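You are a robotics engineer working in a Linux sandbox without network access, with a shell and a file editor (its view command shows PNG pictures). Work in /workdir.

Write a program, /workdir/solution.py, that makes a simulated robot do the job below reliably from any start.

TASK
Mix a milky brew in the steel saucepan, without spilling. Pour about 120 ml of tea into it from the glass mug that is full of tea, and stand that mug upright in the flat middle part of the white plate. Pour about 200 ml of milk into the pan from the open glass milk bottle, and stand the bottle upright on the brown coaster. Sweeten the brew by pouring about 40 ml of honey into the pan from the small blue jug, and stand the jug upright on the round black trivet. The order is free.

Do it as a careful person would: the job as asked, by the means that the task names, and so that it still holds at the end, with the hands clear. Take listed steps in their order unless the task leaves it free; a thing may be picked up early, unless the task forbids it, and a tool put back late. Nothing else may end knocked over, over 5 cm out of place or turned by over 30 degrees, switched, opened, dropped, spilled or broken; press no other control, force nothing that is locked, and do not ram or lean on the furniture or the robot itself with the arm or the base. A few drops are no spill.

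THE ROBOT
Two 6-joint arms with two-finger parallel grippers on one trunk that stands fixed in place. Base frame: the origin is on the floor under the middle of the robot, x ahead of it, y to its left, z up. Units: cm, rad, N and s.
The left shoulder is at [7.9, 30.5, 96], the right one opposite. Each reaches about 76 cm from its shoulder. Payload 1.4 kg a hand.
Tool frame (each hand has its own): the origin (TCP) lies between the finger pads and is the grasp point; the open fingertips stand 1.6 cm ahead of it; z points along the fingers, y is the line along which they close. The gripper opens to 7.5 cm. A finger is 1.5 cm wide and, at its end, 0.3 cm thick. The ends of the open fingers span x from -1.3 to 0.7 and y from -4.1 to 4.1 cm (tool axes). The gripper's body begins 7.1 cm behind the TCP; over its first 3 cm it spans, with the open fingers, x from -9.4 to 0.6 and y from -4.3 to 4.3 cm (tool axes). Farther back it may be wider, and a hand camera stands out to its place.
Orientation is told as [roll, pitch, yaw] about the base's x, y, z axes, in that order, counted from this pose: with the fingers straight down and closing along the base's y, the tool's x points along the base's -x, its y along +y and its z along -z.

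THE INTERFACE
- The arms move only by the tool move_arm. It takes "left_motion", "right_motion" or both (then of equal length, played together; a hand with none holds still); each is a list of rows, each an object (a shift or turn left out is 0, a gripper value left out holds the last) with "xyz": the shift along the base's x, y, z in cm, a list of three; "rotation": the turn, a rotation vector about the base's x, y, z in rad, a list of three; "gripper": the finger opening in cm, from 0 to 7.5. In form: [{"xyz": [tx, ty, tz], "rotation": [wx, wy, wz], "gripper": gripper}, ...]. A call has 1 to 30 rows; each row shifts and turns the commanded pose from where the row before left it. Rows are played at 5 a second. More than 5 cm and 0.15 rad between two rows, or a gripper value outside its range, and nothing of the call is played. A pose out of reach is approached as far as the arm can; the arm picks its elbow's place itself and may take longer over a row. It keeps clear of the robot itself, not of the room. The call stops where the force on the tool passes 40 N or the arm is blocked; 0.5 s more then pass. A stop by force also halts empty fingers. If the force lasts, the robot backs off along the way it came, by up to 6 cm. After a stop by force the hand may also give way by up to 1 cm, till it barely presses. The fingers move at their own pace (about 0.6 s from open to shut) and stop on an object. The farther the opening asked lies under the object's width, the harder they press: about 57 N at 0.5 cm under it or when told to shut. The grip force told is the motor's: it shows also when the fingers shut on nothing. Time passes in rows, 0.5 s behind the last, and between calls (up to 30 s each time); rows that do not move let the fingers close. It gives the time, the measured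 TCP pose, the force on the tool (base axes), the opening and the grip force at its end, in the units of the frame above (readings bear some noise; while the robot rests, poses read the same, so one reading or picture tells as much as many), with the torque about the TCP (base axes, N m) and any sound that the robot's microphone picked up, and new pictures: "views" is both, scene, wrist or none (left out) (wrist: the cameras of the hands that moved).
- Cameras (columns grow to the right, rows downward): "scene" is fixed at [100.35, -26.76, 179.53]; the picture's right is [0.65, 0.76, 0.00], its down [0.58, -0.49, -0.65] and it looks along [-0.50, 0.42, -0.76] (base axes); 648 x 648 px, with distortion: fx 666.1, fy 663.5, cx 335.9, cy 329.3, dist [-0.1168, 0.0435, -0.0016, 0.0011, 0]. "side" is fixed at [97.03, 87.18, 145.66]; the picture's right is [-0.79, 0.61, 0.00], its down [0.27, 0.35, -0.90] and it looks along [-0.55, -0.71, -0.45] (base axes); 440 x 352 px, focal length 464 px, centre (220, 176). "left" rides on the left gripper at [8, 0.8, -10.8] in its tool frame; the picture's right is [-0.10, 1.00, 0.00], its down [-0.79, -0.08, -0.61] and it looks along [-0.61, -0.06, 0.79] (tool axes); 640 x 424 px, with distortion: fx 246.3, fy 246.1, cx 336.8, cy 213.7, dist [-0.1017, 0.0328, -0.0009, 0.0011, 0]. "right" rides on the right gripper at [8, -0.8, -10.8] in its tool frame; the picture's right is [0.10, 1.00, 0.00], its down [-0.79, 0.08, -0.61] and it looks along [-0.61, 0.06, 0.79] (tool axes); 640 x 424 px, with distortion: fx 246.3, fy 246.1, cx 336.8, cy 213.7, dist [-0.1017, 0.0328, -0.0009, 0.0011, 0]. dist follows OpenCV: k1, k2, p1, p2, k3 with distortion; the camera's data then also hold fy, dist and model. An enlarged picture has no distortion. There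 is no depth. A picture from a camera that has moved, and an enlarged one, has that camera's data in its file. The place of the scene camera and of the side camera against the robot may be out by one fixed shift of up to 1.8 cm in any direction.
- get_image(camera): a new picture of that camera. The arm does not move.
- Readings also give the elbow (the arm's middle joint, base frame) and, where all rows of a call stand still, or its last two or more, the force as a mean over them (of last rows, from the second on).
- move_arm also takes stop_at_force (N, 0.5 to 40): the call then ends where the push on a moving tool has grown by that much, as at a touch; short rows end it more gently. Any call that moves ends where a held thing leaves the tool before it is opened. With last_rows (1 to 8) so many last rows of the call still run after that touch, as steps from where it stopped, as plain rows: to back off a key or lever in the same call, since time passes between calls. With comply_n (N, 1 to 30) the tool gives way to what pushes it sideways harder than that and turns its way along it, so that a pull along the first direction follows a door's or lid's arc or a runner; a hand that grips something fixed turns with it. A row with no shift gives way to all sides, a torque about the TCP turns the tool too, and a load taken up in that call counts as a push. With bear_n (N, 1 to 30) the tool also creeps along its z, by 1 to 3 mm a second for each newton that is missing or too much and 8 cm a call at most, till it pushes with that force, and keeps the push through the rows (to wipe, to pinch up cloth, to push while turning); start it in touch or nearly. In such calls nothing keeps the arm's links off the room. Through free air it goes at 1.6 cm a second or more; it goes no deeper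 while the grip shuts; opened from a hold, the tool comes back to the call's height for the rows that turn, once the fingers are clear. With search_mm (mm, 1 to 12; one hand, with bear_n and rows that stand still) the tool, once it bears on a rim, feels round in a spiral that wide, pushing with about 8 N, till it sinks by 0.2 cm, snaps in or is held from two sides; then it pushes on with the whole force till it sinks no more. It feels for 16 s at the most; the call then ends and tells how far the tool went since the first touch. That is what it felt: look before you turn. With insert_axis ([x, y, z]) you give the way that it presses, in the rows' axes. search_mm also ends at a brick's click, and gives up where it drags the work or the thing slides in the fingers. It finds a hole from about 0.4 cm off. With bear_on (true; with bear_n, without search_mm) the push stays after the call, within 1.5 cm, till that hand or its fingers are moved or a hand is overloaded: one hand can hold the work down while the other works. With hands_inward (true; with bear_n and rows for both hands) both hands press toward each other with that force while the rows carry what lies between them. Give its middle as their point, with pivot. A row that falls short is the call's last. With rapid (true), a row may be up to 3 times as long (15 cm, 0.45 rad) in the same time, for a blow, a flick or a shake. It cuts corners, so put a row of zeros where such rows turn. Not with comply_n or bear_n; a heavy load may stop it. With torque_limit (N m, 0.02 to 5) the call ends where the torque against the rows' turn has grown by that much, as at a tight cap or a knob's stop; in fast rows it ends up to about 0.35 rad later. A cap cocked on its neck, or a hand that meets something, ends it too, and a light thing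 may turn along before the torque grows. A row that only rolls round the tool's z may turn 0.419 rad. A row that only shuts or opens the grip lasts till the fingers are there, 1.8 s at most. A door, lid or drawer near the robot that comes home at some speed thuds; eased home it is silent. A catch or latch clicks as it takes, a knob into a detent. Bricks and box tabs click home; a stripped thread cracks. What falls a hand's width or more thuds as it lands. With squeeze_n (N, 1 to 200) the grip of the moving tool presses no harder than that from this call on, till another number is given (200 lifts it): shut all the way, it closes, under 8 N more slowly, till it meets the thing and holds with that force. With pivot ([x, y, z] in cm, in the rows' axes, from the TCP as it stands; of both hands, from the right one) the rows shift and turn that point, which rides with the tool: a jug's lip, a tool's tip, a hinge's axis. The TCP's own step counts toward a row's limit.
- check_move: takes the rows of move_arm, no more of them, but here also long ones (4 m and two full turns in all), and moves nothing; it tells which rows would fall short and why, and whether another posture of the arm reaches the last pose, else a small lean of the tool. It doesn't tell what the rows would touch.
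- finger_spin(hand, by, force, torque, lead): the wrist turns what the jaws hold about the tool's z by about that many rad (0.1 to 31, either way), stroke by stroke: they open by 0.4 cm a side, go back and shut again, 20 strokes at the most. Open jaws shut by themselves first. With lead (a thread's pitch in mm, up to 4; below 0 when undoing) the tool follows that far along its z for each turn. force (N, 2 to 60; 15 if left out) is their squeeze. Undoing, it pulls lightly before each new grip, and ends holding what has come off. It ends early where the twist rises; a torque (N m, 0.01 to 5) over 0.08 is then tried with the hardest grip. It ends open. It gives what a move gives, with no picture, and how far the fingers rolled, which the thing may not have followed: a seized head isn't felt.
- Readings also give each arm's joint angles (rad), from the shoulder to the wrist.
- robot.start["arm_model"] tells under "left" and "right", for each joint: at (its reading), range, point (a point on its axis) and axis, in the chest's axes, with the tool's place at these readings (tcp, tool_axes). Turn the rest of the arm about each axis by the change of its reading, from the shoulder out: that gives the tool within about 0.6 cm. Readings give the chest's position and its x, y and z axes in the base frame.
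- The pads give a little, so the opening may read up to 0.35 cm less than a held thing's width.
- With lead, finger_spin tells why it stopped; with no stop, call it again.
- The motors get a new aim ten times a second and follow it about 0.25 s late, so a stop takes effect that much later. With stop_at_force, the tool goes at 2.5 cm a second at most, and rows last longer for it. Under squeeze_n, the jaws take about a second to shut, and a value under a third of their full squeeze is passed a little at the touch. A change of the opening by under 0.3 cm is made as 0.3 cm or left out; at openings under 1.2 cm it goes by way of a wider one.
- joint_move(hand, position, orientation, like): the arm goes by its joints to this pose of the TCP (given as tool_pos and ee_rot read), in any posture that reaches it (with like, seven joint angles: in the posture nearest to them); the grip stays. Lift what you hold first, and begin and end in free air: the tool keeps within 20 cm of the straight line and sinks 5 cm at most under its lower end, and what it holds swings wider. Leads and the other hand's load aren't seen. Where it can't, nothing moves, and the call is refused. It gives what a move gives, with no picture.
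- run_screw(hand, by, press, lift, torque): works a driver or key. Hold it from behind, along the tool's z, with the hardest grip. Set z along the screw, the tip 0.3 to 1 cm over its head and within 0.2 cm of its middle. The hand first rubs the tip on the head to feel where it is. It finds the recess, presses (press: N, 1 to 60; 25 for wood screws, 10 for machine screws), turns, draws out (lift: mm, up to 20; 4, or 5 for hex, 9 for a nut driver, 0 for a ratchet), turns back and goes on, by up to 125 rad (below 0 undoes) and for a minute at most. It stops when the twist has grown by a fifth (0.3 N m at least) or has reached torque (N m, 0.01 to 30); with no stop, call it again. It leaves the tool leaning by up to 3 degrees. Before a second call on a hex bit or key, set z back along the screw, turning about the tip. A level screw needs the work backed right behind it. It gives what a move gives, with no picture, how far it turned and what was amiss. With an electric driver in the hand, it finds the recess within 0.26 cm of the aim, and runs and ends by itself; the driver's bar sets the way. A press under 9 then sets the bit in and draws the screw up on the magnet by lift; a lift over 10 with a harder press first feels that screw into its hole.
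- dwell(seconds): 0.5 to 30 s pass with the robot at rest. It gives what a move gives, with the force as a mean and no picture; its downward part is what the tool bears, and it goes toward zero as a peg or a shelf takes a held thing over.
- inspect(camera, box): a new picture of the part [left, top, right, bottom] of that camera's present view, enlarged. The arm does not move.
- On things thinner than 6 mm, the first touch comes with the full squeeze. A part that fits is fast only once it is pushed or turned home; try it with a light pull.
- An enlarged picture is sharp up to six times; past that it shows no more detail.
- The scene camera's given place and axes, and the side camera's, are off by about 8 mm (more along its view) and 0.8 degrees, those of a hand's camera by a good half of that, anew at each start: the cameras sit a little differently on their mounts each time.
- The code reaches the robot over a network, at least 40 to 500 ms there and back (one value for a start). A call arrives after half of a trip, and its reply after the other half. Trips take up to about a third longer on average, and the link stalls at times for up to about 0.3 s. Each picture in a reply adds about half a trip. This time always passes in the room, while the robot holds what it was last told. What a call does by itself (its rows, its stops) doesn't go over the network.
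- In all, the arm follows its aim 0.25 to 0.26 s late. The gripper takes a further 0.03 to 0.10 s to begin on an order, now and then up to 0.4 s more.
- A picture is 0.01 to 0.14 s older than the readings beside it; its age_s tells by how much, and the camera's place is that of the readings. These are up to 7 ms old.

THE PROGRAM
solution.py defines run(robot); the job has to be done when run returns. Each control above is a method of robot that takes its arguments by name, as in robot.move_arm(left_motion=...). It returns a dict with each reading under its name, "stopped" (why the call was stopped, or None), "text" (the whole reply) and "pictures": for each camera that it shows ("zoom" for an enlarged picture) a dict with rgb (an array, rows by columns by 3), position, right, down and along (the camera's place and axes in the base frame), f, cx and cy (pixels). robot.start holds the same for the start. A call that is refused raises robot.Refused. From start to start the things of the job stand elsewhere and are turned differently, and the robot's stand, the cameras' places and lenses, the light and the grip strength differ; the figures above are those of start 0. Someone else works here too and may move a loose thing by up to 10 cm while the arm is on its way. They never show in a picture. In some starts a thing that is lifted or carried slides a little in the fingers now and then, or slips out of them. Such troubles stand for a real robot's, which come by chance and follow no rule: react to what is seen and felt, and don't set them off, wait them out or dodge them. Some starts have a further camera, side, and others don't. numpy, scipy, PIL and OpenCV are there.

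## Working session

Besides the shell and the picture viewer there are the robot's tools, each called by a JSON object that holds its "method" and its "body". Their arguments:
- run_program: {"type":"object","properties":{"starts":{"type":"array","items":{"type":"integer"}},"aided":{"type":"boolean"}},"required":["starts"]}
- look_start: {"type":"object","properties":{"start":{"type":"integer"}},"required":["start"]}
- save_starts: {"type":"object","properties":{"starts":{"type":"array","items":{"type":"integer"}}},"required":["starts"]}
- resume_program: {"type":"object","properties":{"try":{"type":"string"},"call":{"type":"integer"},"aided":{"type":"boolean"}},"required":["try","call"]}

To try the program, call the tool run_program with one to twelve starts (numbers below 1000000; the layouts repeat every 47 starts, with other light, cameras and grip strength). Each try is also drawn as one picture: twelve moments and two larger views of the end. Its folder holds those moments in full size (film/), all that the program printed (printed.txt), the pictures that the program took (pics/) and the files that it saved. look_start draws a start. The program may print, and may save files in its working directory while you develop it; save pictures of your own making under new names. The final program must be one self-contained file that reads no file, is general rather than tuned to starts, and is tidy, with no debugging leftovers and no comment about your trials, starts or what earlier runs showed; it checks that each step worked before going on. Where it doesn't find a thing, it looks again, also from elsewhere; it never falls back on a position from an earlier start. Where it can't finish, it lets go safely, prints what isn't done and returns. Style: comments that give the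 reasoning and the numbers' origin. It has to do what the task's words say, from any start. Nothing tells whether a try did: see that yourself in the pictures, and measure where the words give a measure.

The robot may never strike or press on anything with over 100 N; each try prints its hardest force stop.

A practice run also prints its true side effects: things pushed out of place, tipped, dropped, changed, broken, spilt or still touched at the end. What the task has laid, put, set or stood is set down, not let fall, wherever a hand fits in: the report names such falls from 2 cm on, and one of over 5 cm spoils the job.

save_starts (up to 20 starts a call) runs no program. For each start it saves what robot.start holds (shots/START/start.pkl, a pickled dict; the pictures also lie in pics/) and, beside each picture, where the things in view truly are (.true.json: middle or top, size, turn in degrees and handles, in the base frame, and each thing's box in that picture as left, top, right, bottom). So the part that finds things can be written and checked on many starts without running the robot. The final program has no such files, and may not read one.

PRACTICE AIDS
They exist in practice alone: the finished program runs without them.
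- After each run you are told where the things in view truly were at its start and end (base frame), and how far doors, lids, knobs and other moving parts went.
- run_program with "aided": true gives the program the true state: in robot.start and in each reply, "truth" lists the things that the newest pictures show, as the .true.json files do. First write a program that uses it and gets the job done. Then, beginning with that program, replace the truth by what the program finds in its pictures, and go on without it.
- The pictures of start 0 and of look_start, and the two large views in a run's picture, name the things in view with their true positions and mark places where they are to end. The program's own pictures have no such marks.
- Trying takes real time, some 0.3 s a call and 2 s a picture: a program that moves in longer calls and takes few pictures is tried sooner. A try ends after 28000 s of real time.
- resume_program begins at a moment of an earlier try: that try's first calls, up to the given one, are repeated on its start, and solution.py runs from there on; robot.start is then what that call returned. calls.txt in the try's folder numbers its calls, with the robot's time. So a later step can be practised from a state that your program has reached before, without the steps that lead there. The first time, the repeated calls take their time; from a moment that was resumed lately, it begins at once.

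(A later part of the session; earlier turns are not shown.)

```bash
cd /workdir/src; cat e_plan.py
```

```text
# ---------------------------------------------------------------- planning

AMPLE = 3.0   # clearances are followed up to this, cm
ENOUGH = 2.2  # more than this makes a plan no better: the map is good to 0.7 cm, the hand to 0.5
AZIMUTHS = np.arange(-170, 181, 10) * DEG


def things_gap(things, points, radii):
    """Least distance of each set of balls (..., n, 3) from the things."""
    gaps, radii = np.full(points.shape[:-1], AMPLE), np.broadcast_to(radii, points.shape[:-1])
    for name, pose in things.items():
        shape, own = SHAPES[name], placed(SHAPES[name].balls, pose)
        margin = AMPLE + radii.max(initial=0) + 1.5
        near = points[..., 2] < own[:, 2].max() + margin
        for axis in (0, 1):
            near &= (points[..., axis] > own[:, axis].min() - margin) & (points[..., axis] < own[:, axis].max() + margin)
        local = (points[near] - pose.p) @ pose.R
        gaps[near] = np.minimum(gaps[near], np.minimum(shape.body_gap(local), shape.handle_gap(local)) - radii[near])
    return gaps.min(-1)


def without(things, *names):
    return {name: pose for name, pose in things.items() if name not in names}


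class Mover:
    """One hand, with or without a vessel in it; `hold` is the vessel's pose in the tool frame."""

    def __init__(self, hand, vessel=None, hold=None, opening=OPEN):
        self.hand, self.vessel, self.hold = hand, vessel, hold
        self.balls = hand_balls(hand, opening)
        self.load = None if vessel is None else SHAPES[vessel].balls

    def gaps(self, tools, arm, things, resting_on=None):
        """At each pose of the ways (the last axis of the stack `tools`), the least gap to the worktop
        and the things. If a way ends with the load standing, `resting_on` lists what it may touch
        besides the worktop, and it may come ever nearer to its neighbours."""
        points = tools.carry(self.balls[:, :3])
        gaps = [things_gap(things, arm, ARM_BALL), things_gap(things, points, self.balls[:, 3]),
                1.5 * (points[..., 2] - self.balls[:, 3] - COUNTER).min(-1)]
        if self.vessel:
            points = (tools @ self.hold).carry(self.load[:, :3])
            gap = things_gap(without(things, *resting_on or ()), points, self.load[:, 3])
            if resting_on is None:
                gaps += [gap, points[..., 2].min(-1) - COUNTER]
            else:
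                gaps.append(gap + np.linspace(0, 1.5, gap.shape[-1]))
        return np.minimum.reduce(gaps)

    def clearance(self, tools, things, resting_on=None):
        """For each way, its least gap or room to the arm's limits."""
        tools = tools.full()
        room, arm = posture(self.hand, tools)
        room = np.array(np.minimum(room.min(-1), AMPLE))
        live = room > 0
        room[live] = np.minimum(room[live], self.gaps(tools.at(live), arm[live], things, resting_on).min(-1))
        return room - (room <= 0)  # so that no lesser cost makes a touch look like the better choice

    def overload(self, tools):
        """The cost of postures in which the load bends the hand down far. From about 15 degrees
        on, friction included, the robot takes itself for blocked and lets the hand sink."""
        give = sag(self.hand, tools, self.hold.carry(SHAPES[self.vessel].centre[None])[0])
        bent = JOBS[self.vessel].weight() * np.hypot(give[..., 1:4].sum(-1), give[..., 4])
        return 0.5 * np.maximum(bent / DEG - 11.5, 0)

    def tool_for(self, vessel_pose):
        return vessel_pose @ self.hold.inverse()

    def detours(self, start, end):
        """Ways from `start` to `end` as lists of stops, the plainest first: direct, or lifted and drawn
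        in. A steep hand can't rise far, so it may also take on the flatter pitch for the lifted part."""
        yield [start, end]
        flatter = max(start, end, key=lambda pose: pose.R[2, 2])
        options = itertools.product((4, 8, 11, 14, 19, 25), (0, 3, 6, 10, 15), range(1 + (abs(start.R[2, 2] - end.R[2, 2]) > 0.1)))
        for rise, draw, flatten in sorted(options, key=lambda option: np.dot(option, [1, 1.5, 8])):
            stops = [start]
            for pose in (start, end):
                outward = (pose.p - shoulder(self.hand)) * [1, 1, 0]
                swing = azimuth_of(outward) - azimuth_of(flatter.p - shoulder(self.hand))
                place = pose.p - unit(outward) * np.clip(np.linalg.norm(outward) - 27, 0, draw)
                place[2] = max(place[2], min(start.p[2], end.p[2]) + rise)
                stops.append(Pose(place, turn(UP, swing) @ flatter.R if flatten else pose.R))
            yield stops + [end]

    def route(self, start, end, things):
        """The legs of the first detour that keeps well clear, else of the one that lacks least,
        and whether it is safe: no nearer to anything than its ends are, or than 1 cm."""
        best, least = None, np.inf
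        for stops in self.detours(start, end):
            legs = [sweep(self.hand, a, b, 8 + int(np.linalg.norm(b.p - a.p) / 2)) for a, b in zip(stops, stops[1:])]
            path = chain(*legs)
            room, arm = posture(self.hand, path)
            run = np.r_[0, np.cumsum(np.linalg.norm(np.diff(path.p, axis=0), axis=1))]
            lack = 2 * shortfall(room, run, 0.5)
            if lack < least:
                gaps = self.gaps(path, arm, things)
                safe = shortfall(gaps, 0 * run, 1.0) < 0.4 and shortfall(room, 0 * run, 0.0) < 1.0
                lack = max(lack, shortfall(gaps, run, 2.5)) + 3 * (not safe)
                if lack < least:
                    best, least = ([leg for leg in legs if not np.allclose(leg.R[0], leg.R[-1]) or np.ptp(leg.p, axis=0).any()], safe), lack
                    self.dev = round(float(lack), 1), round(float(gaps.min()), 1), round(float(room.min()), 1)  # DEV
            if least < 0.3:
                break
        return best


def shortfall(room, run, wanted):
    """By how much the room along a way is less than wanted. Near the ends, which may be tight, it
    only has to grow by a quarter of the way `run` from them."""
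    return (np.minimum(np.minimum(room[0] + run / 4, room[-1] + (run[-1] - run) / 4), wanted) - room).max()


def slides(tools, offsets, count=4):
    """Straight ways that end at `tools` and begin `offsets` (back, up) from them. With a third
    number, the fingers begin raised by so many degrees, and are as they should be 2/3 along."""
    tools, (back, up, raised) = tools.full(), (*offsets, 0)[:3]
    shares, azimuth = np.linspace(1, 0, count), azimuth_of(tools.R[..., None, :, 2])
    return Pose(tools.p[..., None, :] + (up * UP - back * heading(azimuth)) * shares[:, None],
                turn(heading(azimuth - np.pi / 2), raised * DEG * np.maximum(1.5 * shares - 0.5, 0)) @ tools.R[..., None, :, :])


def strain(hand, tools):
    """How far the fingers point away from the arm's own direction (rad); ties go to the least."""
    return np.abs(wrap(azimuth_of(tools.R[..., 2]) - azimuth_of(tools.p - shoulder(hand))))


class Grasp(NamedTuple):
    hand: str
    vessel: str
    grip: Grip
    hold: Pose  # the vessel's pose in the tool frame

    def mover(self):
        return Mover(self.hand, self.vessel, self.hold, self.grip.width)

    def eye(self):
        """The hand's camera in the vessel's frame."""
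        return self.hold.inverse().carry(np.array([[8, 0.8 * SIDE[self.hand], -10.8]]))[0]

    def snugness(self):
        """Clearance between the vessel's handle and the hand, on the way in and when shut."""
        tool, gaps = self.hold.inverse(), []
        for mover, way in [(Mover(self.hand), slides(tool, self.grip.ways[0], 8)), (self.mover(), tool)]:
            gaps.append((SHAPES[self.vessel].handle_gap(way.carry(mover.balls[:, :3])) - mover.balls[:, 3]).min())
        return min(gaps)


def all_grasps(vessel):
    grasps = []
    for hand, grip in itertools.product(SIDE, JOBS[vessel].grips):
        for pitch, handle in itertools.product(grip.pitches, grip.handles):
            tool = Pose(np.array([-grip.short, 0, grip.height]), tool_axes(0, pitch * DEG))
            grasps.append(Grasp(hand, vessel, grip, tool.inverse() @ upright(np.zeros(3), handle * DEG)))
    return [grasp for grasp in grasps if grasp.snugness() > 0.3]


LIFTS = ((0.0, 4.0), (4.0, 3.5), (0.0, 4.0, 12), (2.0, 3.5, 12))  # (back, up, raised) to where a vessel is lifted, and from where it is set down


class Stand(NamedTuple):
    """Taking a vessel from a place, or putting it there."""
    worth: float  # mainly the least clearance, cm
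    pose: Pose
    lift: tuple
    way: tuple


def rate_stands(grasp, poses, things, resting_on=()):
    """The worth of the grasp at each of the vessel's poses, with the best lift and way there."""
    mover, rest = grasp.mover(), without(things, grasp.vessel)
    tools = mover.tool_for(poses)
    lifts = np.minimum([mover.clearance(slides(tools, lift), rest, resting_on) for lift in LIFTS], ENOUGH)
    above = tools.shifted(grasp.grip.drop * UP)
    ways = np.minimum([Mover(grasp.hand).clearance(slides(above, way), rest) for way in grasp.grip.ways], ENOUGH)
    worth = np.minimum(lifts.max(0), ways.max(0)) - 0.2 * strain(grasp.hand, tools) - mover.overload(tools)
    return worth, lifts.argmax(0), ways.argmax(0)


def best_stand(grasp, poses, things, resting_on=(), cost=0.0):
    poses = chain(poses)
    worth, lift, way = rate_stands(grasp, poses, things, resting_on)
    i = (worth - cost).argmax()
    return Stand(float((worth - cost)[i]), poses.at(i), LIFTS[lift[i]], grasp.grip.ways[way[i]])


def all_ways_round(places):
    """A vessel at each of the places, turned every way."""
    return chain(upright(places[:, None], AZIMUTHS))


def plan_on_mat(grasp, things):
    """The best way to stand the vessel on its mat."""
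    job = JOBS[grasp.vessel]
    middle = things[job.mat].p + job.seat * UP
    offsets = np.vstack([np.zeros((1, 3))] + [circle(0, job.leeway * k, 8) for k in (0.6, 1) if job.leeway])
    poses = all_ways_round(middle + offsets)
    return best_stand(grasp, poses, things, [job.mat], 0.04 * np.linalg.norm(poses.p - middle, axis=1) ** 2)


class Pour(NamedTuple):
    """Tilting a vessel over the pan."""
    worth: float
    lip: np.ndarray    # the point of its rim that the liquid leaves by, in its own frame
    toward: float      # azimuth of the stream
    tilts: np.ndarray
    places: np.ndarray  # of the lip at those tilts

    def vessel_at(self, tilt):
        toward, index = np.asarray(self.toward), np.interp(tilt, self.tilts, np.arange(len(self.tilts)))
        R = turn(np.cross(UP, heading(toward)), tilt) @ turn(UP, toward - azimuth_of(self.lip))
        shares = np.maximum(1 - np.abs(np.asarray(index)[..., None] - np.arange(len(self.tilts))), 0)
        return Pose(shares @ self.places - R @ self.lip, R)


LANDING = 5.2  # the stream stays this near the pan's middle; the pan's inside radius is 8.7 cm


def lip_heights(grasp, lip, tilts):
    """The lowest heights of the lip at which the vessel and the camera's housing stay 2.2 cm above the
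    pan's rim. Upright they stay higher, as friction leaves the hand up to 1.5 cm low on the way back."""
    pan, toward = SHAPES["pan"], unit(lip * [1, 1, 0])
    balls = np.vstack([SHAPES[grasp.vessel].balls, placed(hand_balls(grasp.hand, OPEN)[-1:], grasp.hold.inverse())])
    points = (balls[:, :3] - lip) @ np.swapaxes(turn(np.cross(UP, toward), tilts), -1, -2)
    over_pan = np.hypot(points[..., 0], points[..., 1]) < pan.width + 7
    margin = np.interp(tilts, [0, JOBS[grasp.vessel].dry * DEG], [3.6, 2.2])
    return pan.height + margin + np.where(over_pan, balls[:, 3] - points[..., 2], 0.5).max(-1).clip(0.5)


def stream_gap(grasp, lip, tilts):
    """How far the middle of the falling stream stays from the hand."""
    pour = Pour(0, lip, 0.0, tilts, np.zeros((len(tilts), 3)))
    mover = grasp.mover()
    balls = placed(mover.balls, mover.tool_for(pour.vessel_at(tilts)))
    stream = grid([0], [0], -np.arange(10))
    return (np.linalg.norm(balls[..., None, :3] - stream, axis=-1) - balls[..., 3:]).min()


def plan_pour(grasp, things):
    """The best way to tilt the vessel over the pan. A weak flow clings to the wall and drips from
    the foot, so the lip goes past the pan's middle, as far as the stream's arc allows."""
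    shape, job, mover = SHAPES[grasp.vessel], JOBS[grasp.vessel], grasp.mover()
    pan, rest, toward = things["pan"].p, without(things, grasp.vessel), AZIMUTHS[:, None]
    inward = unit((shoulder(grasp.hand) - pan) * [1, 1, 0])
    # A steep hand can't hold the jug upright over the pan: it comes there tilted a little already.
    starts = [(0, 0)] + (list(itertools.product((15, 30, 45), (0, 8))) if shape.spout else [])  # tilt, and how far drawn in
    best = Pour(-np.inf, *[None] * 4)
    for side, (first, drawn) in itertools.product(grasp.grip.pours, starts):
        lip = shape.lip(np.pi if shape.spout else azimuth_of(grasp.hold.R[2]) + side * DEG)
        tilts = np.r_[np.linspace(first, job.dry, 4)[:-1], np.linspace(job.dry, job.steepest, 6)] * DEG
        # The farther a grip's own lip is from its first choice, the more the weight twists the grip.
        cost = 0.008 * abs(abs(side) - abs(grasp.grip.pours[0])) + 0.005 * first + 0.01 * drawn
        cost += 0.6 * max(2.5 - stream_gap(grasp, lip, tilts[-3:]), 0)
        for nearer, higher in itertools.product((0, 2, 3.5), (0, 1.2, 2.5, 6)):
            if ENOUGH - cost - 0.12 * nearer - 0.1 * higher < best.worth:
                continue
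            ahead = nearer * heading(toward) @ inward
            past = min(np.sqrt(LANDING ** 2 - nearer ** 2) - job.throw, 2.5) - np.maximum(ahead, 0)
            places = pan + (lip_heights(grasp, lip, tilts) + higher)[:, None] * UP + past[..., None] * heading(toward)
            places = places + (nearer + drawn * np.interp(tilts, tilts[[0, 3]], [1, 0]))[:, None] * inward
            tools = mover.tool_for(Pour(0, lip, toward, tilts, places).vessel_at(tilts))
            worth = np.minimum(mover.clearance(tools, rest), ENOUGH) - 0.2 * strain(grasp.hand, tools).mean(-1)
            worth -= cost + 0.12 * nearer + 0.1 * higher + mover.overload(tools).max(-1)
            i = worth.argmax()
            if worth[i] > best.worth:
                best = Pour(float(worth[i]), lip, AZIMUTHS[i], tilts, places[i])
    return best


class Errand(NamedTuple):
    """What to do with one grasp: pour or not, and where to put the vessel (None: on its mat)."""
    worth: float
    grasp: Grasp
    pours: bool
    rest_at: Pose = None
    regrasps: int = 0  # how many further errands the vessel will need

    def tightest(self):
        return self.worth + REGRASP * self.regrasps


REGRASP = 0.5  # what another grasp costs, in cm of clearance


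def plan_errand(vessel, things, to_pour, spots, bonus=lambda grasp: 0.0):
    """The first errand of the best chain of up to three that gets the vessel poured and on its mat.
    Between them it may rest at `spots`. A chain is worth as much as its tightest step."""
    grasps, mat = all_grasps(vessel), [JOBS[vessel].mat]
    takes = np.array([best_stand(grasp, things[vessel], things, mat).worth + bonus(grasp) for grasp in grasps])
    if SHAPES[vessel].handle is None:  # then all grasps of one hand and pitch are alike once it is lifted
        count = len(JOBS[vessel].grips[0].handles)
        keep = takes.reshape(-1, count).argmax(1) + np.arange(0, len(takes), count)
        grasps, takes = [grasps[i] for i in keep], takes[keep]
    ends = np.array([plan_on_mat(grasp, things).worth for grasp in grasps])
    pours = np.array([plan_pour(grasp, things).worth if to_pour else np.inf for grasp in grasps])
    direct = np.minimum.reduce([takes, pours, ends]) + 0.02 * takes
    best = Errand(direct.max(), grasps[direct.argmax()], to_pour)
    if best.worth > ENOUGH - 2 * REGRASP:
        return best

    rests = all_ways_round(spots)
    stands = np.array([rate_stands(grasp, rests, things)[0] for grasp in grasps])
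    stands -= 0.005 * np.linalg.norm(rests.p - things[vessel].p, axis=1)

    def onward(limits):
        """For each rest, the worth of going on from there by a grasp that is worth `limits` after."""
        return np.minimum(stands, limits[:, None]).max(0)

    finish = onward(ends)
    again = np.minimum(stands, finish).max(1)  # for each grasp: to another rest, and from there to the mat
    chains = [(to_pour, 1, finish), (to_pour, 2, onward(again))]
    if to_pour:
        chains += [(False, 1, onward(np.minimum(pours, ends))), (False, 2, onward(np.minimum(pours, again)))]
    for pouring, regrasps, later in chains:
        firsts = (np.minimum(takes, pours) if pouring else takes)[:, None]
        worth = np.minimum(np.minimum(firsts, stands), later) + 0.02 * (firsts + stands + later) / 3 - REGRASP * regrasps
        i, j = np.unravel_index(worth.argmax(), worth.shape)
        if worth[i, j] > best.worth:
            best = Errand(worth[i, j], grasps[i], pouring, rests.at(j), regrasps)
    return best
```

```bash
cd /workdir/src; cat f_robot.py
```

```text
# ---------------------------------------------------------------- driving the arms

EMPTY = 4.8   # fingers that have shut farther than this have lost their grip on any of the vessels
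LEVER = 17.0  # a turn of the hand counts as the way of a point this far from its axis, cm


def gap_between(a, b):
    """The shift and the turn (a rotation vector) that lead from pose `a` to pose `b`."""
    return b.p - a.p, turn_vector(b.R @ np.swapaxes(a.R, -1, -2))


class Arm:
    """One arm. Its joints are soft: a full bottle pulls the hand down by 6 cm. So each joint is
    commanded beyond its aim, by what the load will bend it and by a trim for its friction.
    `reading` and `command` are in the robot's terms; `pose` and `aim` are mended by what the
    hand's camera has shown of the reading's error."""

    def __init__(self, robot, hand):
        self.robot, self.hand = robot, hand
        self.offset, self.skew = np.zeros(3), np.eye(3)  # that error: base frame, tool frame
        self.read(robot.start)
        self.aim = self.command = self.pose
        self.vessel = self.hold = self.lost = None  # `lost`: a vessel that slipped out, and its last pose
        self.weight, self.centre = 0.0, np.zeros(3)  # the load that the command allows for (N, tool frame)
        self.trim = np.zeros((2, 3))  # a shift and a turn

    def read(self, reply):
        axes = Rotation.from_euler("xyz", reply[f"{self.hand}_ee_rot"]).as_matrix() @ np.diag([-1.0, 1.0, -1.0])
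        self.reading = Pose(np.array(reply[f"{self.hand}_tool_pos"], float), axes)
        self.opening = reply[f"{self.hand}_grip_width"]
        self.time = reply["time_s"]  # DEV

    @property
    def pose(self):
        return Pose(self.reading.p + self.offset, self.reading.R @ self.skew)

    def mend(self, twist, shift):
        """Takes note that the hand is truly turned by `twist` and shifted by `shift` from its pose."""
        own = turn(turn_vector(twist) @ self.pose.R)
        self.offset, self.skew = self.offset + shift, self.skew @ own
        self.aim = Pose(self.aim.p + shift, self.aim.R @ own)

    def mover(self):
        return Mover(self.hand, self.vessel, self.hold, self.opening)

    def load(self):
        """The held vessel's pose."""
        return self.pose @ self.hold

    def angles(self, tool):
        return joint_angles(self.hand, Pose(tool.p - self.offset, tool.R @ self.skew.T))

    def commands_for(self, path, weights):
        path = Pose(path.p + self.trim[0], turn(self.trim[1]) @ path.R)
        angles = self.angles(path) - np.asarray(weights)[..., None] * sag(self.hand, path, self.centre)
        angles[..., 2] = np.maximum(angles[..., 2], FOREARM_BEND + 0.1)  # the elbow never quite straight
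        return tool_pose(self.hand, np.clip(angles, LIMITS[0] + 0.005, LIMITS[1] - 0.005))

    def start_afresh(self):
        """Takes the command to be what holds the hand where it is."""
        self.trim = np.zeros((2, 3))
        self.command = self.commands_for(self.pose, self.weight)

    def play(self, rows):
        try:
            reply = self.robot.move_arm(**{f"{self.hand}_motion": rows})
        except self.robot.Refused as refusal:
            raise Trouble(f"the {self.hand} arm refused a move: {refusal}") from None
        self.read(reply)
        stopped = reply["stopped"] or ""
        if self.vessel and (self.opening < EMPTY or "left the tool" in stopped):
            self.lost, self.vessel, self.weight = (self.vessel, self.load()), None, 0.0
        if stopped or "out of reach" in reply["text"]:  # either way the robot has cut the command short
            self.start_afresh()
        if stopped or self.lost:
            self.aim = self.pose
            raise Trouble(f"the {self.lost[0]} slipped out of the {self.hand} hand" if self.lost else stopped)

    def step_through(self, commands):
        """Plays one row for each of the commands. The robot rounds rows, so that is done here
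        already, and each row makes up for the rounding of the last."""
        rows = []
        for command in zip(*chain(commands)):
            shift, twist = gap_between(self.command, Pose(*command))
            shift *= min(1, 4.9 / (np.linalg.norm(shift) + 1e-9))
            twist *= min(1, 0.148 / (np.linalg.norm(twist) + 1e-9))
            shift, twist = shift.round(2), twist.round(4)
            rows.append({"xyz": shift.tolist(), "rotation": twist.tolist()})
            self.command = Pose(self.command.p + shift, turn(twist) @ self.command.R)
        self.play(rows)

    def drive(self, commands, pace):
        """Takes the command along a path at up to `pace` cm a row, easing in and out of each call."""
        path = chain(self.command, commands)
        shifts, turns = gap_between(path.at(slice(-1)), path.at(slice(1, None)))
        steps = np.maximum(np.linalg.norm(shifts, axis=1), LEVER * np.linalg.norm(turns, axis=1)) + 1e-6
        run = np.r_[0, np.cumsum(steps)]
        axes_at = Slerp(run, Rotation.from_matrix(path.R))
        stops = np.linspace(0, run[-1], int(run[-1] / (26 * pace)) + 2)
        for begin, end in zip(stops, stops[1:]):
            count = int((end - begin) / pace) + 4
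            speeds = np.minimum(np.minimum(np.arange(count), np.arange(count)[::-1]) + 0.5, 3)
            at = np.minimum(begin + (end - begin) * np.cumsum(speeds) / speeds.sum(), run[-1])
            self.step_through(Pose(np.stack([np.interp(at, run, column) for column in path.p.T], -1),
                                   axes_at(at).as_matrix()))

    def go(self, path, pace=2.4, keep_trim=False):
        """Moves the hand along a path of poses. The trim only holds for the last direction."""
        path = chain(path)
        self.aim, self.trim = path.at(-1), self.trim * keep_trim
        self.drive(self.commands_for(path, self.weight), pace)

    def settle(self, within=0.2, tries=4):
        """Trims the command until the hand reads its aim. Friction takes up to 3.5 cm and 4.5 degrees."""
        for _ in range(tries):
            missing = np.array(gap_between(self.pose, self.aim))
            if (np.linalg.norm(missing, axis=1) * [1, LEVER / 1.5]).max() < within:
                return
            trim = self.trim + 0.9 * missing
            self.trim = trim / np.maximum(np.linalg.norm(trim, axis=1) / [4.5, 6 * DEG], 1)[:, None]
            self.go(self.aim, 1.0, keep_trim=True)
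        missing = np.linalg.norm(self.aim.p - self.pose.p)
        if missing > 2.0:
            self.go(self.pose, 1.0)
            raise Trouble(f"the {self.hand} hand stays {missing:.1f} cm short of its aim")

    def borne(self):
        """The weight that bends the joints as they read now, give or take 0.7 N of friction."""
        give = sag(self.hand, self.pose, self.centre)
        return float(give @ (self.angles(self.pose) - joint_angles(self.hand, self.command)) / (give @ give))

    def grip(self, opening):
        self.play([{"gripper": float(opening)}, {}, {}, {}])

    def wait(self, seconds):
        self.read(self.robot.dwell(seconds=seconds))


# ---------------------------------------------------------------- looking

SURE = 0.7  # from this verdict of judge on, a thing counts as found; bare worktop gets under 0.4


def thing_screens(name, pose):
    """Balls that hide what the thing hides."""
    balls = SHAPES[name].balls
    return placed(balls + [0, 0, 0, 1.0] * (balls[:, 3:] == 0), pose)


class Eyes:
    """Takes pictures, with the cameras' errors mended and what hides things marked, and keeps
    the map `things`: the pose of each thing that stands on the worktop."""

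    def __init__(self, robot, arms):
        self.robot, self.arms, self.things = robot, arms, {}
        self.settled = set()  # vessels that have been seen on their mats
        self.first = dict(robot.start["pictures"])
        self.fixed = ["scene"]  # the fixed cameras that agree with the map
        self.mends = {name: upright(np.zeros(3)) for name in self.first}  # a hand's is in its tool frame
        self.whites = {name: worktop_tone(View(picture)) for name, picture in self.first.items() if name not in arms}
        self.first_readings = {hand: arm.reading for hand, arm in arms.items()}

    def _view(self, camera, picture, about, reading=None):
        mend = self.mends[camera]
        if camera in self.arms:
            mend = self.arms[camera].pose @ mend @ (reading or self.arms[camera].reading).inverse()
        view = View(picture, mend)
        view.white = self.whites.get(camera, view.white)
        return self.screened(view, about)

    def screened(self, view, about):
        """The view with all that may hide the thing `about` marked."""
        screens = [arm_screens(hand, arm.pose, arm.opening) for hand, arm in self.arms.items()]
        solid = dict(self.things, **{arm.vessel: arm.load() for arm in self.arms.values() if arm.vessel})
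        screens += [thing_screens(name, pose) for name, pose in solid.items() if name != about and not SHAPES[name].flat]
        screens, view = np.vstack(screens), copy.copy(view)
        # A camera can't be hidden by its own housing and stalk.
        view.screens = screens[np.linalg.norm(screens[:, :3] - view.eye, axis=1) > screens[:, 3] + 2.5]
        return view

    def expected(self, camera, about=None):
        """The camera as it stands now, without taking a picture: to tell what it would see."""
        return self._view(camera, self.first[camera], about, self.first_readings.get(camera))

    def shows(self, camera, name):
        return shown(self.expected(camera, name), SHAPES[name], self.things[name])

    def wide(self, camera, about=None):
        return self._view(camera, self.robot.get_image(camera=camera)["pictures"][camera], about)

    def close(self, camera, name, pose, margin, turned=False):
        """An enlarged picture of the thing at that pose, however it is `turned`, with `margin` cm round it."""
        points = (pose @ upright(np.zeros(3), AZIMUTHS * turned)).carry(SHAPES[name].balls[:, :3]).reshape(-1, 3)
        points = (points + margin * np.vstack([np.eye(3), -np.eye(3)])[:, None]).reshape(-1, 3)
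        reply = self.robot.inspect(camera=camera, box=self.expected(camera).box_round(points))
        return self._view(camera, reply["pictures"]["zoom"], name)

    def height_at(self, name, place):
        """The height at which the thing stands there: a vessel may stand on its mat."""
        job = JOBS.get(name)
        if job and job.mat in self.things and np.hypot(*(place - self.things[job.mat].p)[:2]) < SHAPES[job.mat].width:
            return COUNTER + job.seat
        return COUNTER

    def verify(self, camera, name, guess, across):
        """The thing's pose by an enlarged picture, and how sure that is."""
        view, shape = self.close(camera, name, guess, across + 1, True), SHAPES[name]
        pose, sure = locate(view, shape, guess, across, 0.015, turned=not shape.glass)
        pose = faced(view, shape, pose) if shape.labels else pose
        keep("verify " + camera, view, name, pose, sure=sure)  # DEV
        return stood(view, shape, pose, self.height_at(name, pose.p)), sure

    def search(self, view, camera, name, around=None):
        """Looks for the thing all over the worktop within reach, or up to 12 cm `around` a pose.
        The likeliest places in the wide picture are checked in enlarged ones. Gives its pose or None."""
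        view, best = self.screened(view, name), (None, SURE)
        places = grid([40, 54, 68, 82], np.arange(-63, 78, 14), [COUNTER])
        if around is not None:
            places = grid([-6.5, 6.5], [-6.5, 6.5], [COUNTER]) + around.p * [1, 1, 0]
        tiles = [upright(place, 0.0 if around is None else azimuth_of(around.R[:, 0])) for place in places]
        others = without(self.things, name, *[job.mat for vessel, job in JOBS.items() if vessel == name],
                         *[vessel for vessel, job in JOBS.items() if job.mat == name])
        for guess in candidates(view, SHAPES[name], tiles, grid(span(7, 0.5), span(7, 0.5), [0]), 0.3, 4, others):
            if shown(view, SHAPES[name], guess) > 0.4:
                best = max(best, self.verify(camera, name, guess, 1.5), key=lambda pair: pair[1])
            if best[1] > SURE + 0.2:
                break
        return best[0]

    def search_missing(self, camera):
        """The things that stand out most come first, as each one found rules its place out."""
        held = [arm.vessel for arm in self.arms.values()]
        missing = [name for name in ("trivet", "plate", "pan", "jug", "bottle", "coaster", "mug")
                   if name not in self.things and name not in held]
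        view = self.wide(camera) if missing else None
        for name in missing:
            found = self.search(view, camera, name)
            if found is not None:
                self.things[name] = found

    def resected(self, view, tilt):
        """The turn and shift by which the view's camera is truly off, going by the things on the map."""
        seen = {}
        for name, pose in self.things.items():
            own = self.screened(view, name)
            if shown(own, SHAPES[name], pose) > 0.4:
                found, sure = locate(own, SHAPES[name], pose, 6, tilt)
                if sure > SURE:
                    seen[name] = found
        print("resect by", list(seen))  # DEV
        keep("resect", view, None, None, seen={n: tuple(p) for n, p in seen.items()}, things={n: tuple(p) for n, p in self.things.items()})  # DEV
        return resect(view, seen, self.things) if len(seen) >= 3 else None

    def calibrate_hand(self, arm):
        """Mends the camera's mount by the fingers and the hand's axes by the things. Gives the
        shift of the map against the arm's reading, or None if too few things are in view."""
        arm.mend(arm.reading.R @ arm.pose.R.T, -arm.offset)
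        self.mends[arm.hand] = upright(np.zeros(3))
        picture = self.robot.get_image(camera=arm.hand)["pictures"][arm.hand]
        self.whites[arm.hand] = worktop_tone(self._view(arm.hand, picture, None))
        self.mends[arm.hand] = mount_error(View(picture), arm.pose)
        view = self._view(arm.hand, picture, None)
        error = self.resected(view, 0.05)
        if error is None:
            return None
        twist, shift = error
        print("hand", arm.hand, turn_vector(twist) / DEG, shift, view.eye - arm.pose.p)  # DEV
        arm.mend(twist, shift + (np.eye(3) - twist) @ (view.eye - arm.pose.p))
        return shift

    def calibrate_side(self):
        if "side" in self.first and "side" not in self.fixed:
            view = self.wide("side")
            error = self.resected(view, 0.015)
            if error is not None:
                twist, shift = error
                self.mends["side"] = Pose(view.eye + shift - twist @ view.eye, twist)
                self.fixed.append("side")

    def shift_map(self, by):
        for name, pose in self.things.items():
            self.things[name] = pose.shifted(by)
        for camera in self.fixed:
            self.mends[camera] = self.mends[camera].shifted(by)
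        for arm in self.arms.values():
            arm.mend(np.eye(3), by)

    def face(self, name, cameras):
        """Settles how the thing is turned. Glass may mislead one view, so the views' scores are summed."""
        shape, pose = SHAPES[name], self.things[name]
        turns = all_round(shape)
        scores = np.zeros(len(turns))
        for camera in cameras:
            if self.shows(camera, name) > 0.4:
                view = self.close(camera, name, pose, 2.5, True)
                found, sure = locate(view, shape, pose, 1.5, 0.015)
                if sure > SURE - 0.15:
                    scores += turn_scores(view, shape, Pose(found.p, pose.R), turns)
        self.things[name] = pose @ upright(np.zeros(3), turns[scores.argmax()])

    def confirm(self, name):
        """Looks at where a vessel that was just put down truly stands."""
        for camera in self.fixed:
            if self.shows(camera, name) > 0.4:
                found, sure = self.verify(camera, name, self.things[name], 2.0)
                print("confirm", name, camera, found.p - self.things[name].p, wrap(azimuth_of(found.R[:, 0]) - azimuth_of(self.things[name].R[:, 0])) / DEG, round(sure, 2))  # DEV
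                if sure > SURE - 0.15:
                    self.things[name] = found
                    return

    def refresh(self):
        """Checks the map against the fixed cameras. Gives the things that aren't where they were;
        those that aren't found nearby are taken off the map."""
        views, changed = {}, []
        for name, pose in list(self.things.items()):
            shares = {camera: self.shows(camera, name) for camera in self.fixed}
            camera = next((camera for camera in shares if shares[camera] > 0.5), "scene")
            if shares[camera] < 0.35 or name in self.settled:
                continue
            views[camera] = views.get(camera) or self.wide(camera)
            view = self.screened(views[camera], name)
            found, sure = follow(view, SHAPES[name], pose, grid(span(1, 0.1), span(1, 0.1), [0]),
                                 [0.2, 0.2, 0.01, 0.005, 0.005, 0.03], details=not SHAPES[name].glass)
            if sure > SURE and np.linalg.norm(found.p - pose.p) < 0.7:
                continue
            print("doubt", name, camera, round(sure, 2), found.p - pose.p, round(self.shows(camera, name), 2))  # DEV
            found, sure = self.verify(camera, name, pose, 1.5)
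            if sure < SURE - 0.1:
                # A thing that is half hidden or faintly there stays, unless it shows somewhere else.
                found = self.search(view, camera, name, pose) or (pose if sure > 0.45 or shares[camera] < 0.6 else None)
            print("  found", found and (found.p - pose.p, round(wrap(azimuth_of(found.R[:, 0]) - azimuth_of(pose.R[:, 0])) / DEG)), round(sure, 2))  # DEV
            if found is None:
                del self.things[name]
            elif np.linalg.norm(found.p - pose.p) > 1.2 or (name == "pan" and found.R[:, 0] @ pose.R[:, 0] < np.cos(5 * DEG)):
                self.things[name] = found
            else:
                continue
            changed.append(name)
        return changed
```

```bash
cd /workdir/src; sed -n 1,240p g_cook.py
```

```text
# ---------------------------------------------------------------- the job

CLOSE_SURE = 0.4  # SURE for a hand's camera at close range, where glass shows few edges
ERRANDS = 16      # in all; seven do when nothing goes wrong
TROUBLES = 12     # after so many it gives up
LOOKOUTS = (-8 * DEG, -24 * DEG, 10 * DEG)  # swings of the arm, one after the other if a thing isn't found


class Cook:
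    def __init__(self, robot):
        self.arms = {hand: Arm(robot, hand) for hand in SIDE}
        self.eyes = Eyes(robot, self.arms)
        self.things = self.eyes.things
        self.first_places = {}
        self.full, self.left = {}, {}  # what each vessel held before its pour, and holds now, ml
        self.poured = set()
        self.failures = []  # grasps that went wrong
        self.errand = None
        self.origin = self.stand = None  # where its vessel was taken, and where it is taken or put now
        self.setbacks = 0                # since it was taken
        self.loose = 0.0                 # the opening at which it has slid too far

    # ------------------------------------------------------------ getting about

    def fold(self, arm):
        """Takes the arm from its first pose to behind the worktop's edge. The fingers may stand
        close to the things, so they first go straight back at their own height."""
        out = hanging(arm.hand, SIDE[arm.hand] * azimuth_of(arm.pose.p - shoulder(arm.hand))).p
        arm.go(chain(Pose(np.r_[out[:2], arm.pose.p[2]], arm.pose.R), Pose(out, arm.pose.R)))
        arm.go(sweep(arm.hand, arm.aim, hanging(arm.hand, PARKED)))

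    def travel(self, arm, end, watch=True):
        """Goes to that pose, and checks after each leg that no one has moved anything."""
        if self.is_parked(arm):
            arm.go(sweep(arm.hand, arm.aim, lookout(arm.hand)))
        mover = arm.mover()
        legs, safe = mover.route(arm.aim, end, self.things)
        print("travel", mover.dev, len(legs))  # DEV
        if watch and not safe:
            raise Trouble(f"the {arm.hand} arm finds no clear way")
        for leg in legs:
            arm.go(leg, 2.4 if arm.vessel is None else 1.6)
            moved = watch and self.eyes.refresh()
            if moved:
                raise Trouble(f"not where it was: {', '.join(moved)}")

    @staticmethod
    def is_parked(arm):
        return np.linalg.norm(arm.aim.p - hanging(arm.hand, PARKED).p) < 8

    def park(self, arm):
        if not self.is_parked(arm):
            self.travel(arm, lookout(arm.hand), watch=False)
            arm.go(sweep(arm.hand, arm.aim, hanging(arm.hand, PARKED)))

    def survey(self):
        """Completes the map, and brings it and all cameras into line with the arms' readings."""
        eyes = self.eyes
        for swing in LOOKOUTS:
            eyes.search_missing("scene")
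            for arm in self.arms.values():
                arm.go(sweep(arm.hand, arm.aim, lookout(arm.hand, swing)))
            shifts = [shift for shift in map(eyes.calibrate_hand, self.arms.values()) if shift is not None]
            if shifts:
                eyes.shift_map(-np.mean(shifts, 0) * [1, 1, 0])
            eyes.calibrate_side()
            for camera in eyes.fixed + list(SIDE):
                eyes.search_missing(camera)
            for name in self.things:
                if not SHAPES[name].flat and name not in eyes.settled:
                    eyes.face(name, ["scene", *SIDE])
            for arm in self.arms.values():
                self.park(arm)
            if len(self.things) == len(SHAPES):
                break
        self.first_places = {**self.things, **self.first_places}

    # ------------------------------------------------------------ taking

    def aim_at(self, arm, name):
        """Finds the vessel from where the hand will come at it. It stands upright where the map has
        it, so what the hand's camera sees otherwise is the error of the arm's reading."""
        shape, pose, tilt = SHAPES[name], self.things[name], 0.05
        if shape.glass:  # its faint outline tells the lean poorly; the room behind it mostly does better
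            twist, tilt = plumb(self.eyes.wide(arm.hand)), 0.03
            print("plumb", None if twist is None else turn_vector(twist) / DEG)  # DEV
            if twist is not None:
                arm.mend(twist, np.zeros(3))
                tilt = 0.005
        view = self.eyes.close(arm.hand, name, pose, 2.5)
        found, sure = locate(view, shape, pose, 2.5, 0.005 if shape.labels else tilt)
        if shape.labels:
            found, sure = by_labels(view, shape, faced(view, shape, found), 2.0, 15 * DEG, tilt)
        keep("aim", view, name, found, sure=sure)  # DEV
        print("aim", found.p - pose.p, found.R[:2, 2] / DEG, wrap(azimuth_of(found.R[:, 0]) - azimuth_of(pose.R[:, 0])) / DEG, round(sure, 2))  # DEV
        if sure < CLOSE_SURE:
            raise Trouble(f"the {arm.hand} hand doesn't see the {name} before it")
        twist = turn(np.cross(found.R[:, 2], UP))
        arm.mend(twist, pose.p - arm.pose.p - twist @ (found.p - arm.pose.p))
        if name != "mug":  # whose clear handle shows better from above
            self.things[name] = upright(pose.p, azimuth_of(found.R[:, 0]))
            if shape.spout and np.linalg.norm(turn_vector(self.things[name].R @ pose.R.T)) > 8 * DEG:
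                raise Trouble(f"the {name} is turned otherwise than it seemed")

    def home_in(self, arm, name):
        """The same from nearer by, for the shift alone."""
        shape, pose = SHAPES[name], self.things[name]
        view = self.eyes.close(arm.hand, name, pose, 0.8)
        if shape.labels:
            found, sure = by_labels(view, shape, pose, 0.8, 6 * DEG, 0.005)
        else:
            found, sure = follow(view, shape, pose, grid(*[span(0.6, 0.1)] * 3), [0.3] * 3 + [0.01, 0.01, 0.05])
        keep("home", view, name, found, sure=sure)  # DEV
        print("home", found.p - pose.p, found.R[:2, 2] / DEG, round(sure, 2))  # DEV
        if sure < CLOSE_SURE:
            raise Trouble(f"the {arm.hand} hand has lost sight of the {name}")
        arm.mend(np.eye(3), middle_of(shape, pose) - middle_of(shape, found))

    def take(self, grasp):
        arm, name, shape = self.arms[grasp.hand], grasp.vessel, SHAPES[grasp.vessel]
        self.eyes.settled.discard(name)
        stand = best_stand(grasp, self.things[name], self.things, [JOBS[name].mat])
        self.stand, self.origin, self.setbacks = stand, stand.pose, 0
        goal = grasp.mover().tool_for(stand.pose)
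        above = goal.shifted(grasp.grip.drop * UP)
        away = slides(above, stand.way).at(0).p - above.p
        self.travel(arm, above.shifted(away))
        arm.settle(0.4)
        self.aim_at(arm, name)
        stops = [(above.shifted(share * away), 0.2) for share in (0.8, 0.4, 0.0)]
        stops += [(goal.shifted(share * grasp.grip.drop * UP), 0.12) for share in (0.8, 0.4, 0.0) if grasp.grip.drop]
        for stop, within in stops:
            arm.go(stop, 1.0, keep_trim=True)
            arm.settle(within)
            self.home_in(arm, name)
        arm.go(goal, 1.0, keep_trim=True)
        arm.settle()
        self.shut_on(arm, grasp)
        arm.weight = JOBS[name].weight(self.left.get(name))
        arm.go(arm.aim, 0.8)
        arm.go(slides(arm.aim, stand.lift).at(slice(None, None, -1)), 0.8)
        self.see_hold(arm)

    def shut_on(self, arm, grasp):
        """Shuts the fingers. Their opening tells whether they hold the vessel where they should."""
        name, shape = grasp.vessel, SHAPES[grasp.vessel]
        arm.grip(0)
        print("shut", name, arm.opening)  # DEV
        low, high, forward, up = grasp.grip.amiss or (0, 0, 0, 0)
        if low < arm.opening < high:
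            arm.grip(OPEN)
            arm.go(arm.aim.shifted(forward * heading(azimuth_of(arm.aim.R[:, 2])) + up * UP), 0.5, keep_trim=True)
            arm.settle(0.1, 2)
            arm.grip(0)
            print("shut again", name, arm.opening)  # DEV
        self.loose = min(grasp.grip.loose, arm.opening - 0.1)
        if abs(arm.opening - grasp.grip.width) > 0.7:
            raise Trouble(f"the fingers shut to {arm.opening} cm on the {name}")
        hold = arm.pose.inverse() @ self.things.pop(name)
        axis = hold.p + grasp.grip.height * hold.R[:, 2]
        arm.vessel, arm.hold = name, hold.shifted(-axis * [0, 1, 0])  # the pads have centred it
        arm.centre = arm.hold.carry(shape.centre[None])[0]
        self.hold0 = arm.hold  # DEV
        self.see_hold(arm)

    def see_hold(self, arm):
        """Takes note of how the vessel has slid in the fingers. Gives the picture."""
        name, shape, view = arm.vessel, SHAPES[arm.vessel], self.eyes.wide(arm.hand, arm.vessel)
        arm.hold = self.errand.grasp.grip.mended(arm.hold, arm.opening)
        hold = self.hold0  # DEV
        if shape.labels:
            found, sure = by_labels(view, shape, arm.load(), 1.5, 10 * DEG, 0.025)
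            arm.hold = arm.pose.inverse() @ found if sure > CLOSE_SURE else arm.hold
            print("hold", name, arm.hold.p - hold.p, turn_vector(arm.hold.R @ hold.R.T) / DEG, round(sure, 2), arm.opening)  # DEV
        elif shape.glass:
            arm.hold = arm.hold.shifted(-slid_down(view, shape, arm.load()) * arm.hold.R[:, 2])
            print("hold", name, round((hold.p - arm.hold.p) @ hold.R[:, 2], 2), np.round(slid_down.dev, 2), arm.opening)  # DEV
        else:
            arm.hold = swung(view, shape, arm.pose, arm.hold)
            print("hold", name, arm.hold.p - hold.p, turn_vector(arm.hold.R @ hold.R.T) / DEG, np.round(swung.dev, 2), arm.opening)  # DEV
        arm.centre = arm.hold.carry(shape.centre[None])[0]
        keep("hold", view, name, arm.load(), w=arm.opening, tool=tuple(arm.pose), t=arm.time)  # DEV
        return view

    def sight_load(self, arm):
        """Mends the arm's reading by where a fixed camera sees the held vessel among the things."""
        shape, load = SHAPES[arm.vessel], arm.load()
        for camera in self.eyes.fixed:
            if shown(self.eyes.expected(camera, arm.vessel), shape, load) > 0.4:
                view = self.eyes.close(camera, arm.vessel, load, 3)
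                found, sure = locate(view, shape, load, 2.0, 0.04)
                shift = at_height(view, middle_of(shape, found), middle_of(shape, load)[2]) - middle_of(shape, load)
                keep("load " + camera, view, arm.vessel, found, sure=sure, load=tuple(load))  # DEV
                print("load", camera, shift, found.R[:2, 2] / DEG, load.R[:2, 2] / DEG, round(sure, 2))  # DEV
                if sure > SURE - 0.15:
                    aim = arm.aim
                    arm.mend(np.eye(3), shift)
                    arm.go(aim, 0.8)
                    return

    # ------------------------------------------------------------ pouring

    def pour(self, arm):
        name = arm.vessel
        self.see_hold(arm)
        pour = plan_pour(self.errand.grasp._replace(hold=arm.hold), self.things)
        print("pour", name, round(pour.worth, 2))  # DEV
        if pour.worth < -1:
            self.take_back()
            raise Trouble(f"held like this, the {name} can't be tilted over the pan")
        self.travel(arm, arm.mover().tool_for(pour.vessel_at(pour.tilts[0])))
        arm.settle(0.4)
        self.see_hold(arm)
        self.sight_load(arm)
        try:
            (self.pour_by_level if SHAPES[name].glass else self.pour_honey)(arm, pour)
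        except Trouble:
            if arm.vessel:
                self.lean(arm, pour, np.arccos(min(arm.load().R[2, 2], 1)), pour.tilts[0])
            raise
        self.poured.add(name)

    def check_hold(self, arm, pour):
        """Makes sure that the pour can go on with the vessel as it now sits in the fingers."""
        if arm.opening < self.loose:
            self.take_back()
            raise Trouble(f"the {arm.vessel} has slid too far in the fingers, and is to be taken anew")
        mover = arm.mover()
        if mover.clearance(mover.tool_for(pour.vessel_at(pour.tilts)), self.things) < min(pour.worth, 0) - 1.5:
            raise Trouble(f"the {arm.vessel} has swung in the fingers, and needs another way of pouring")

    def take_back(self):
        """Changes the errand: the vessel is to go back to where it came from."""
        self.errand = self.errand._replace(pours=False, rest_at=self.origin)

    def lean(self, arm, pour, start, end):
        """Tilts the vessel at leisure, within the range in which nothing runs out."""
        arm.go(arm.mover().tool_for(pour.vessel_at(np.linspace(start, end, 9))), 1.8)
```

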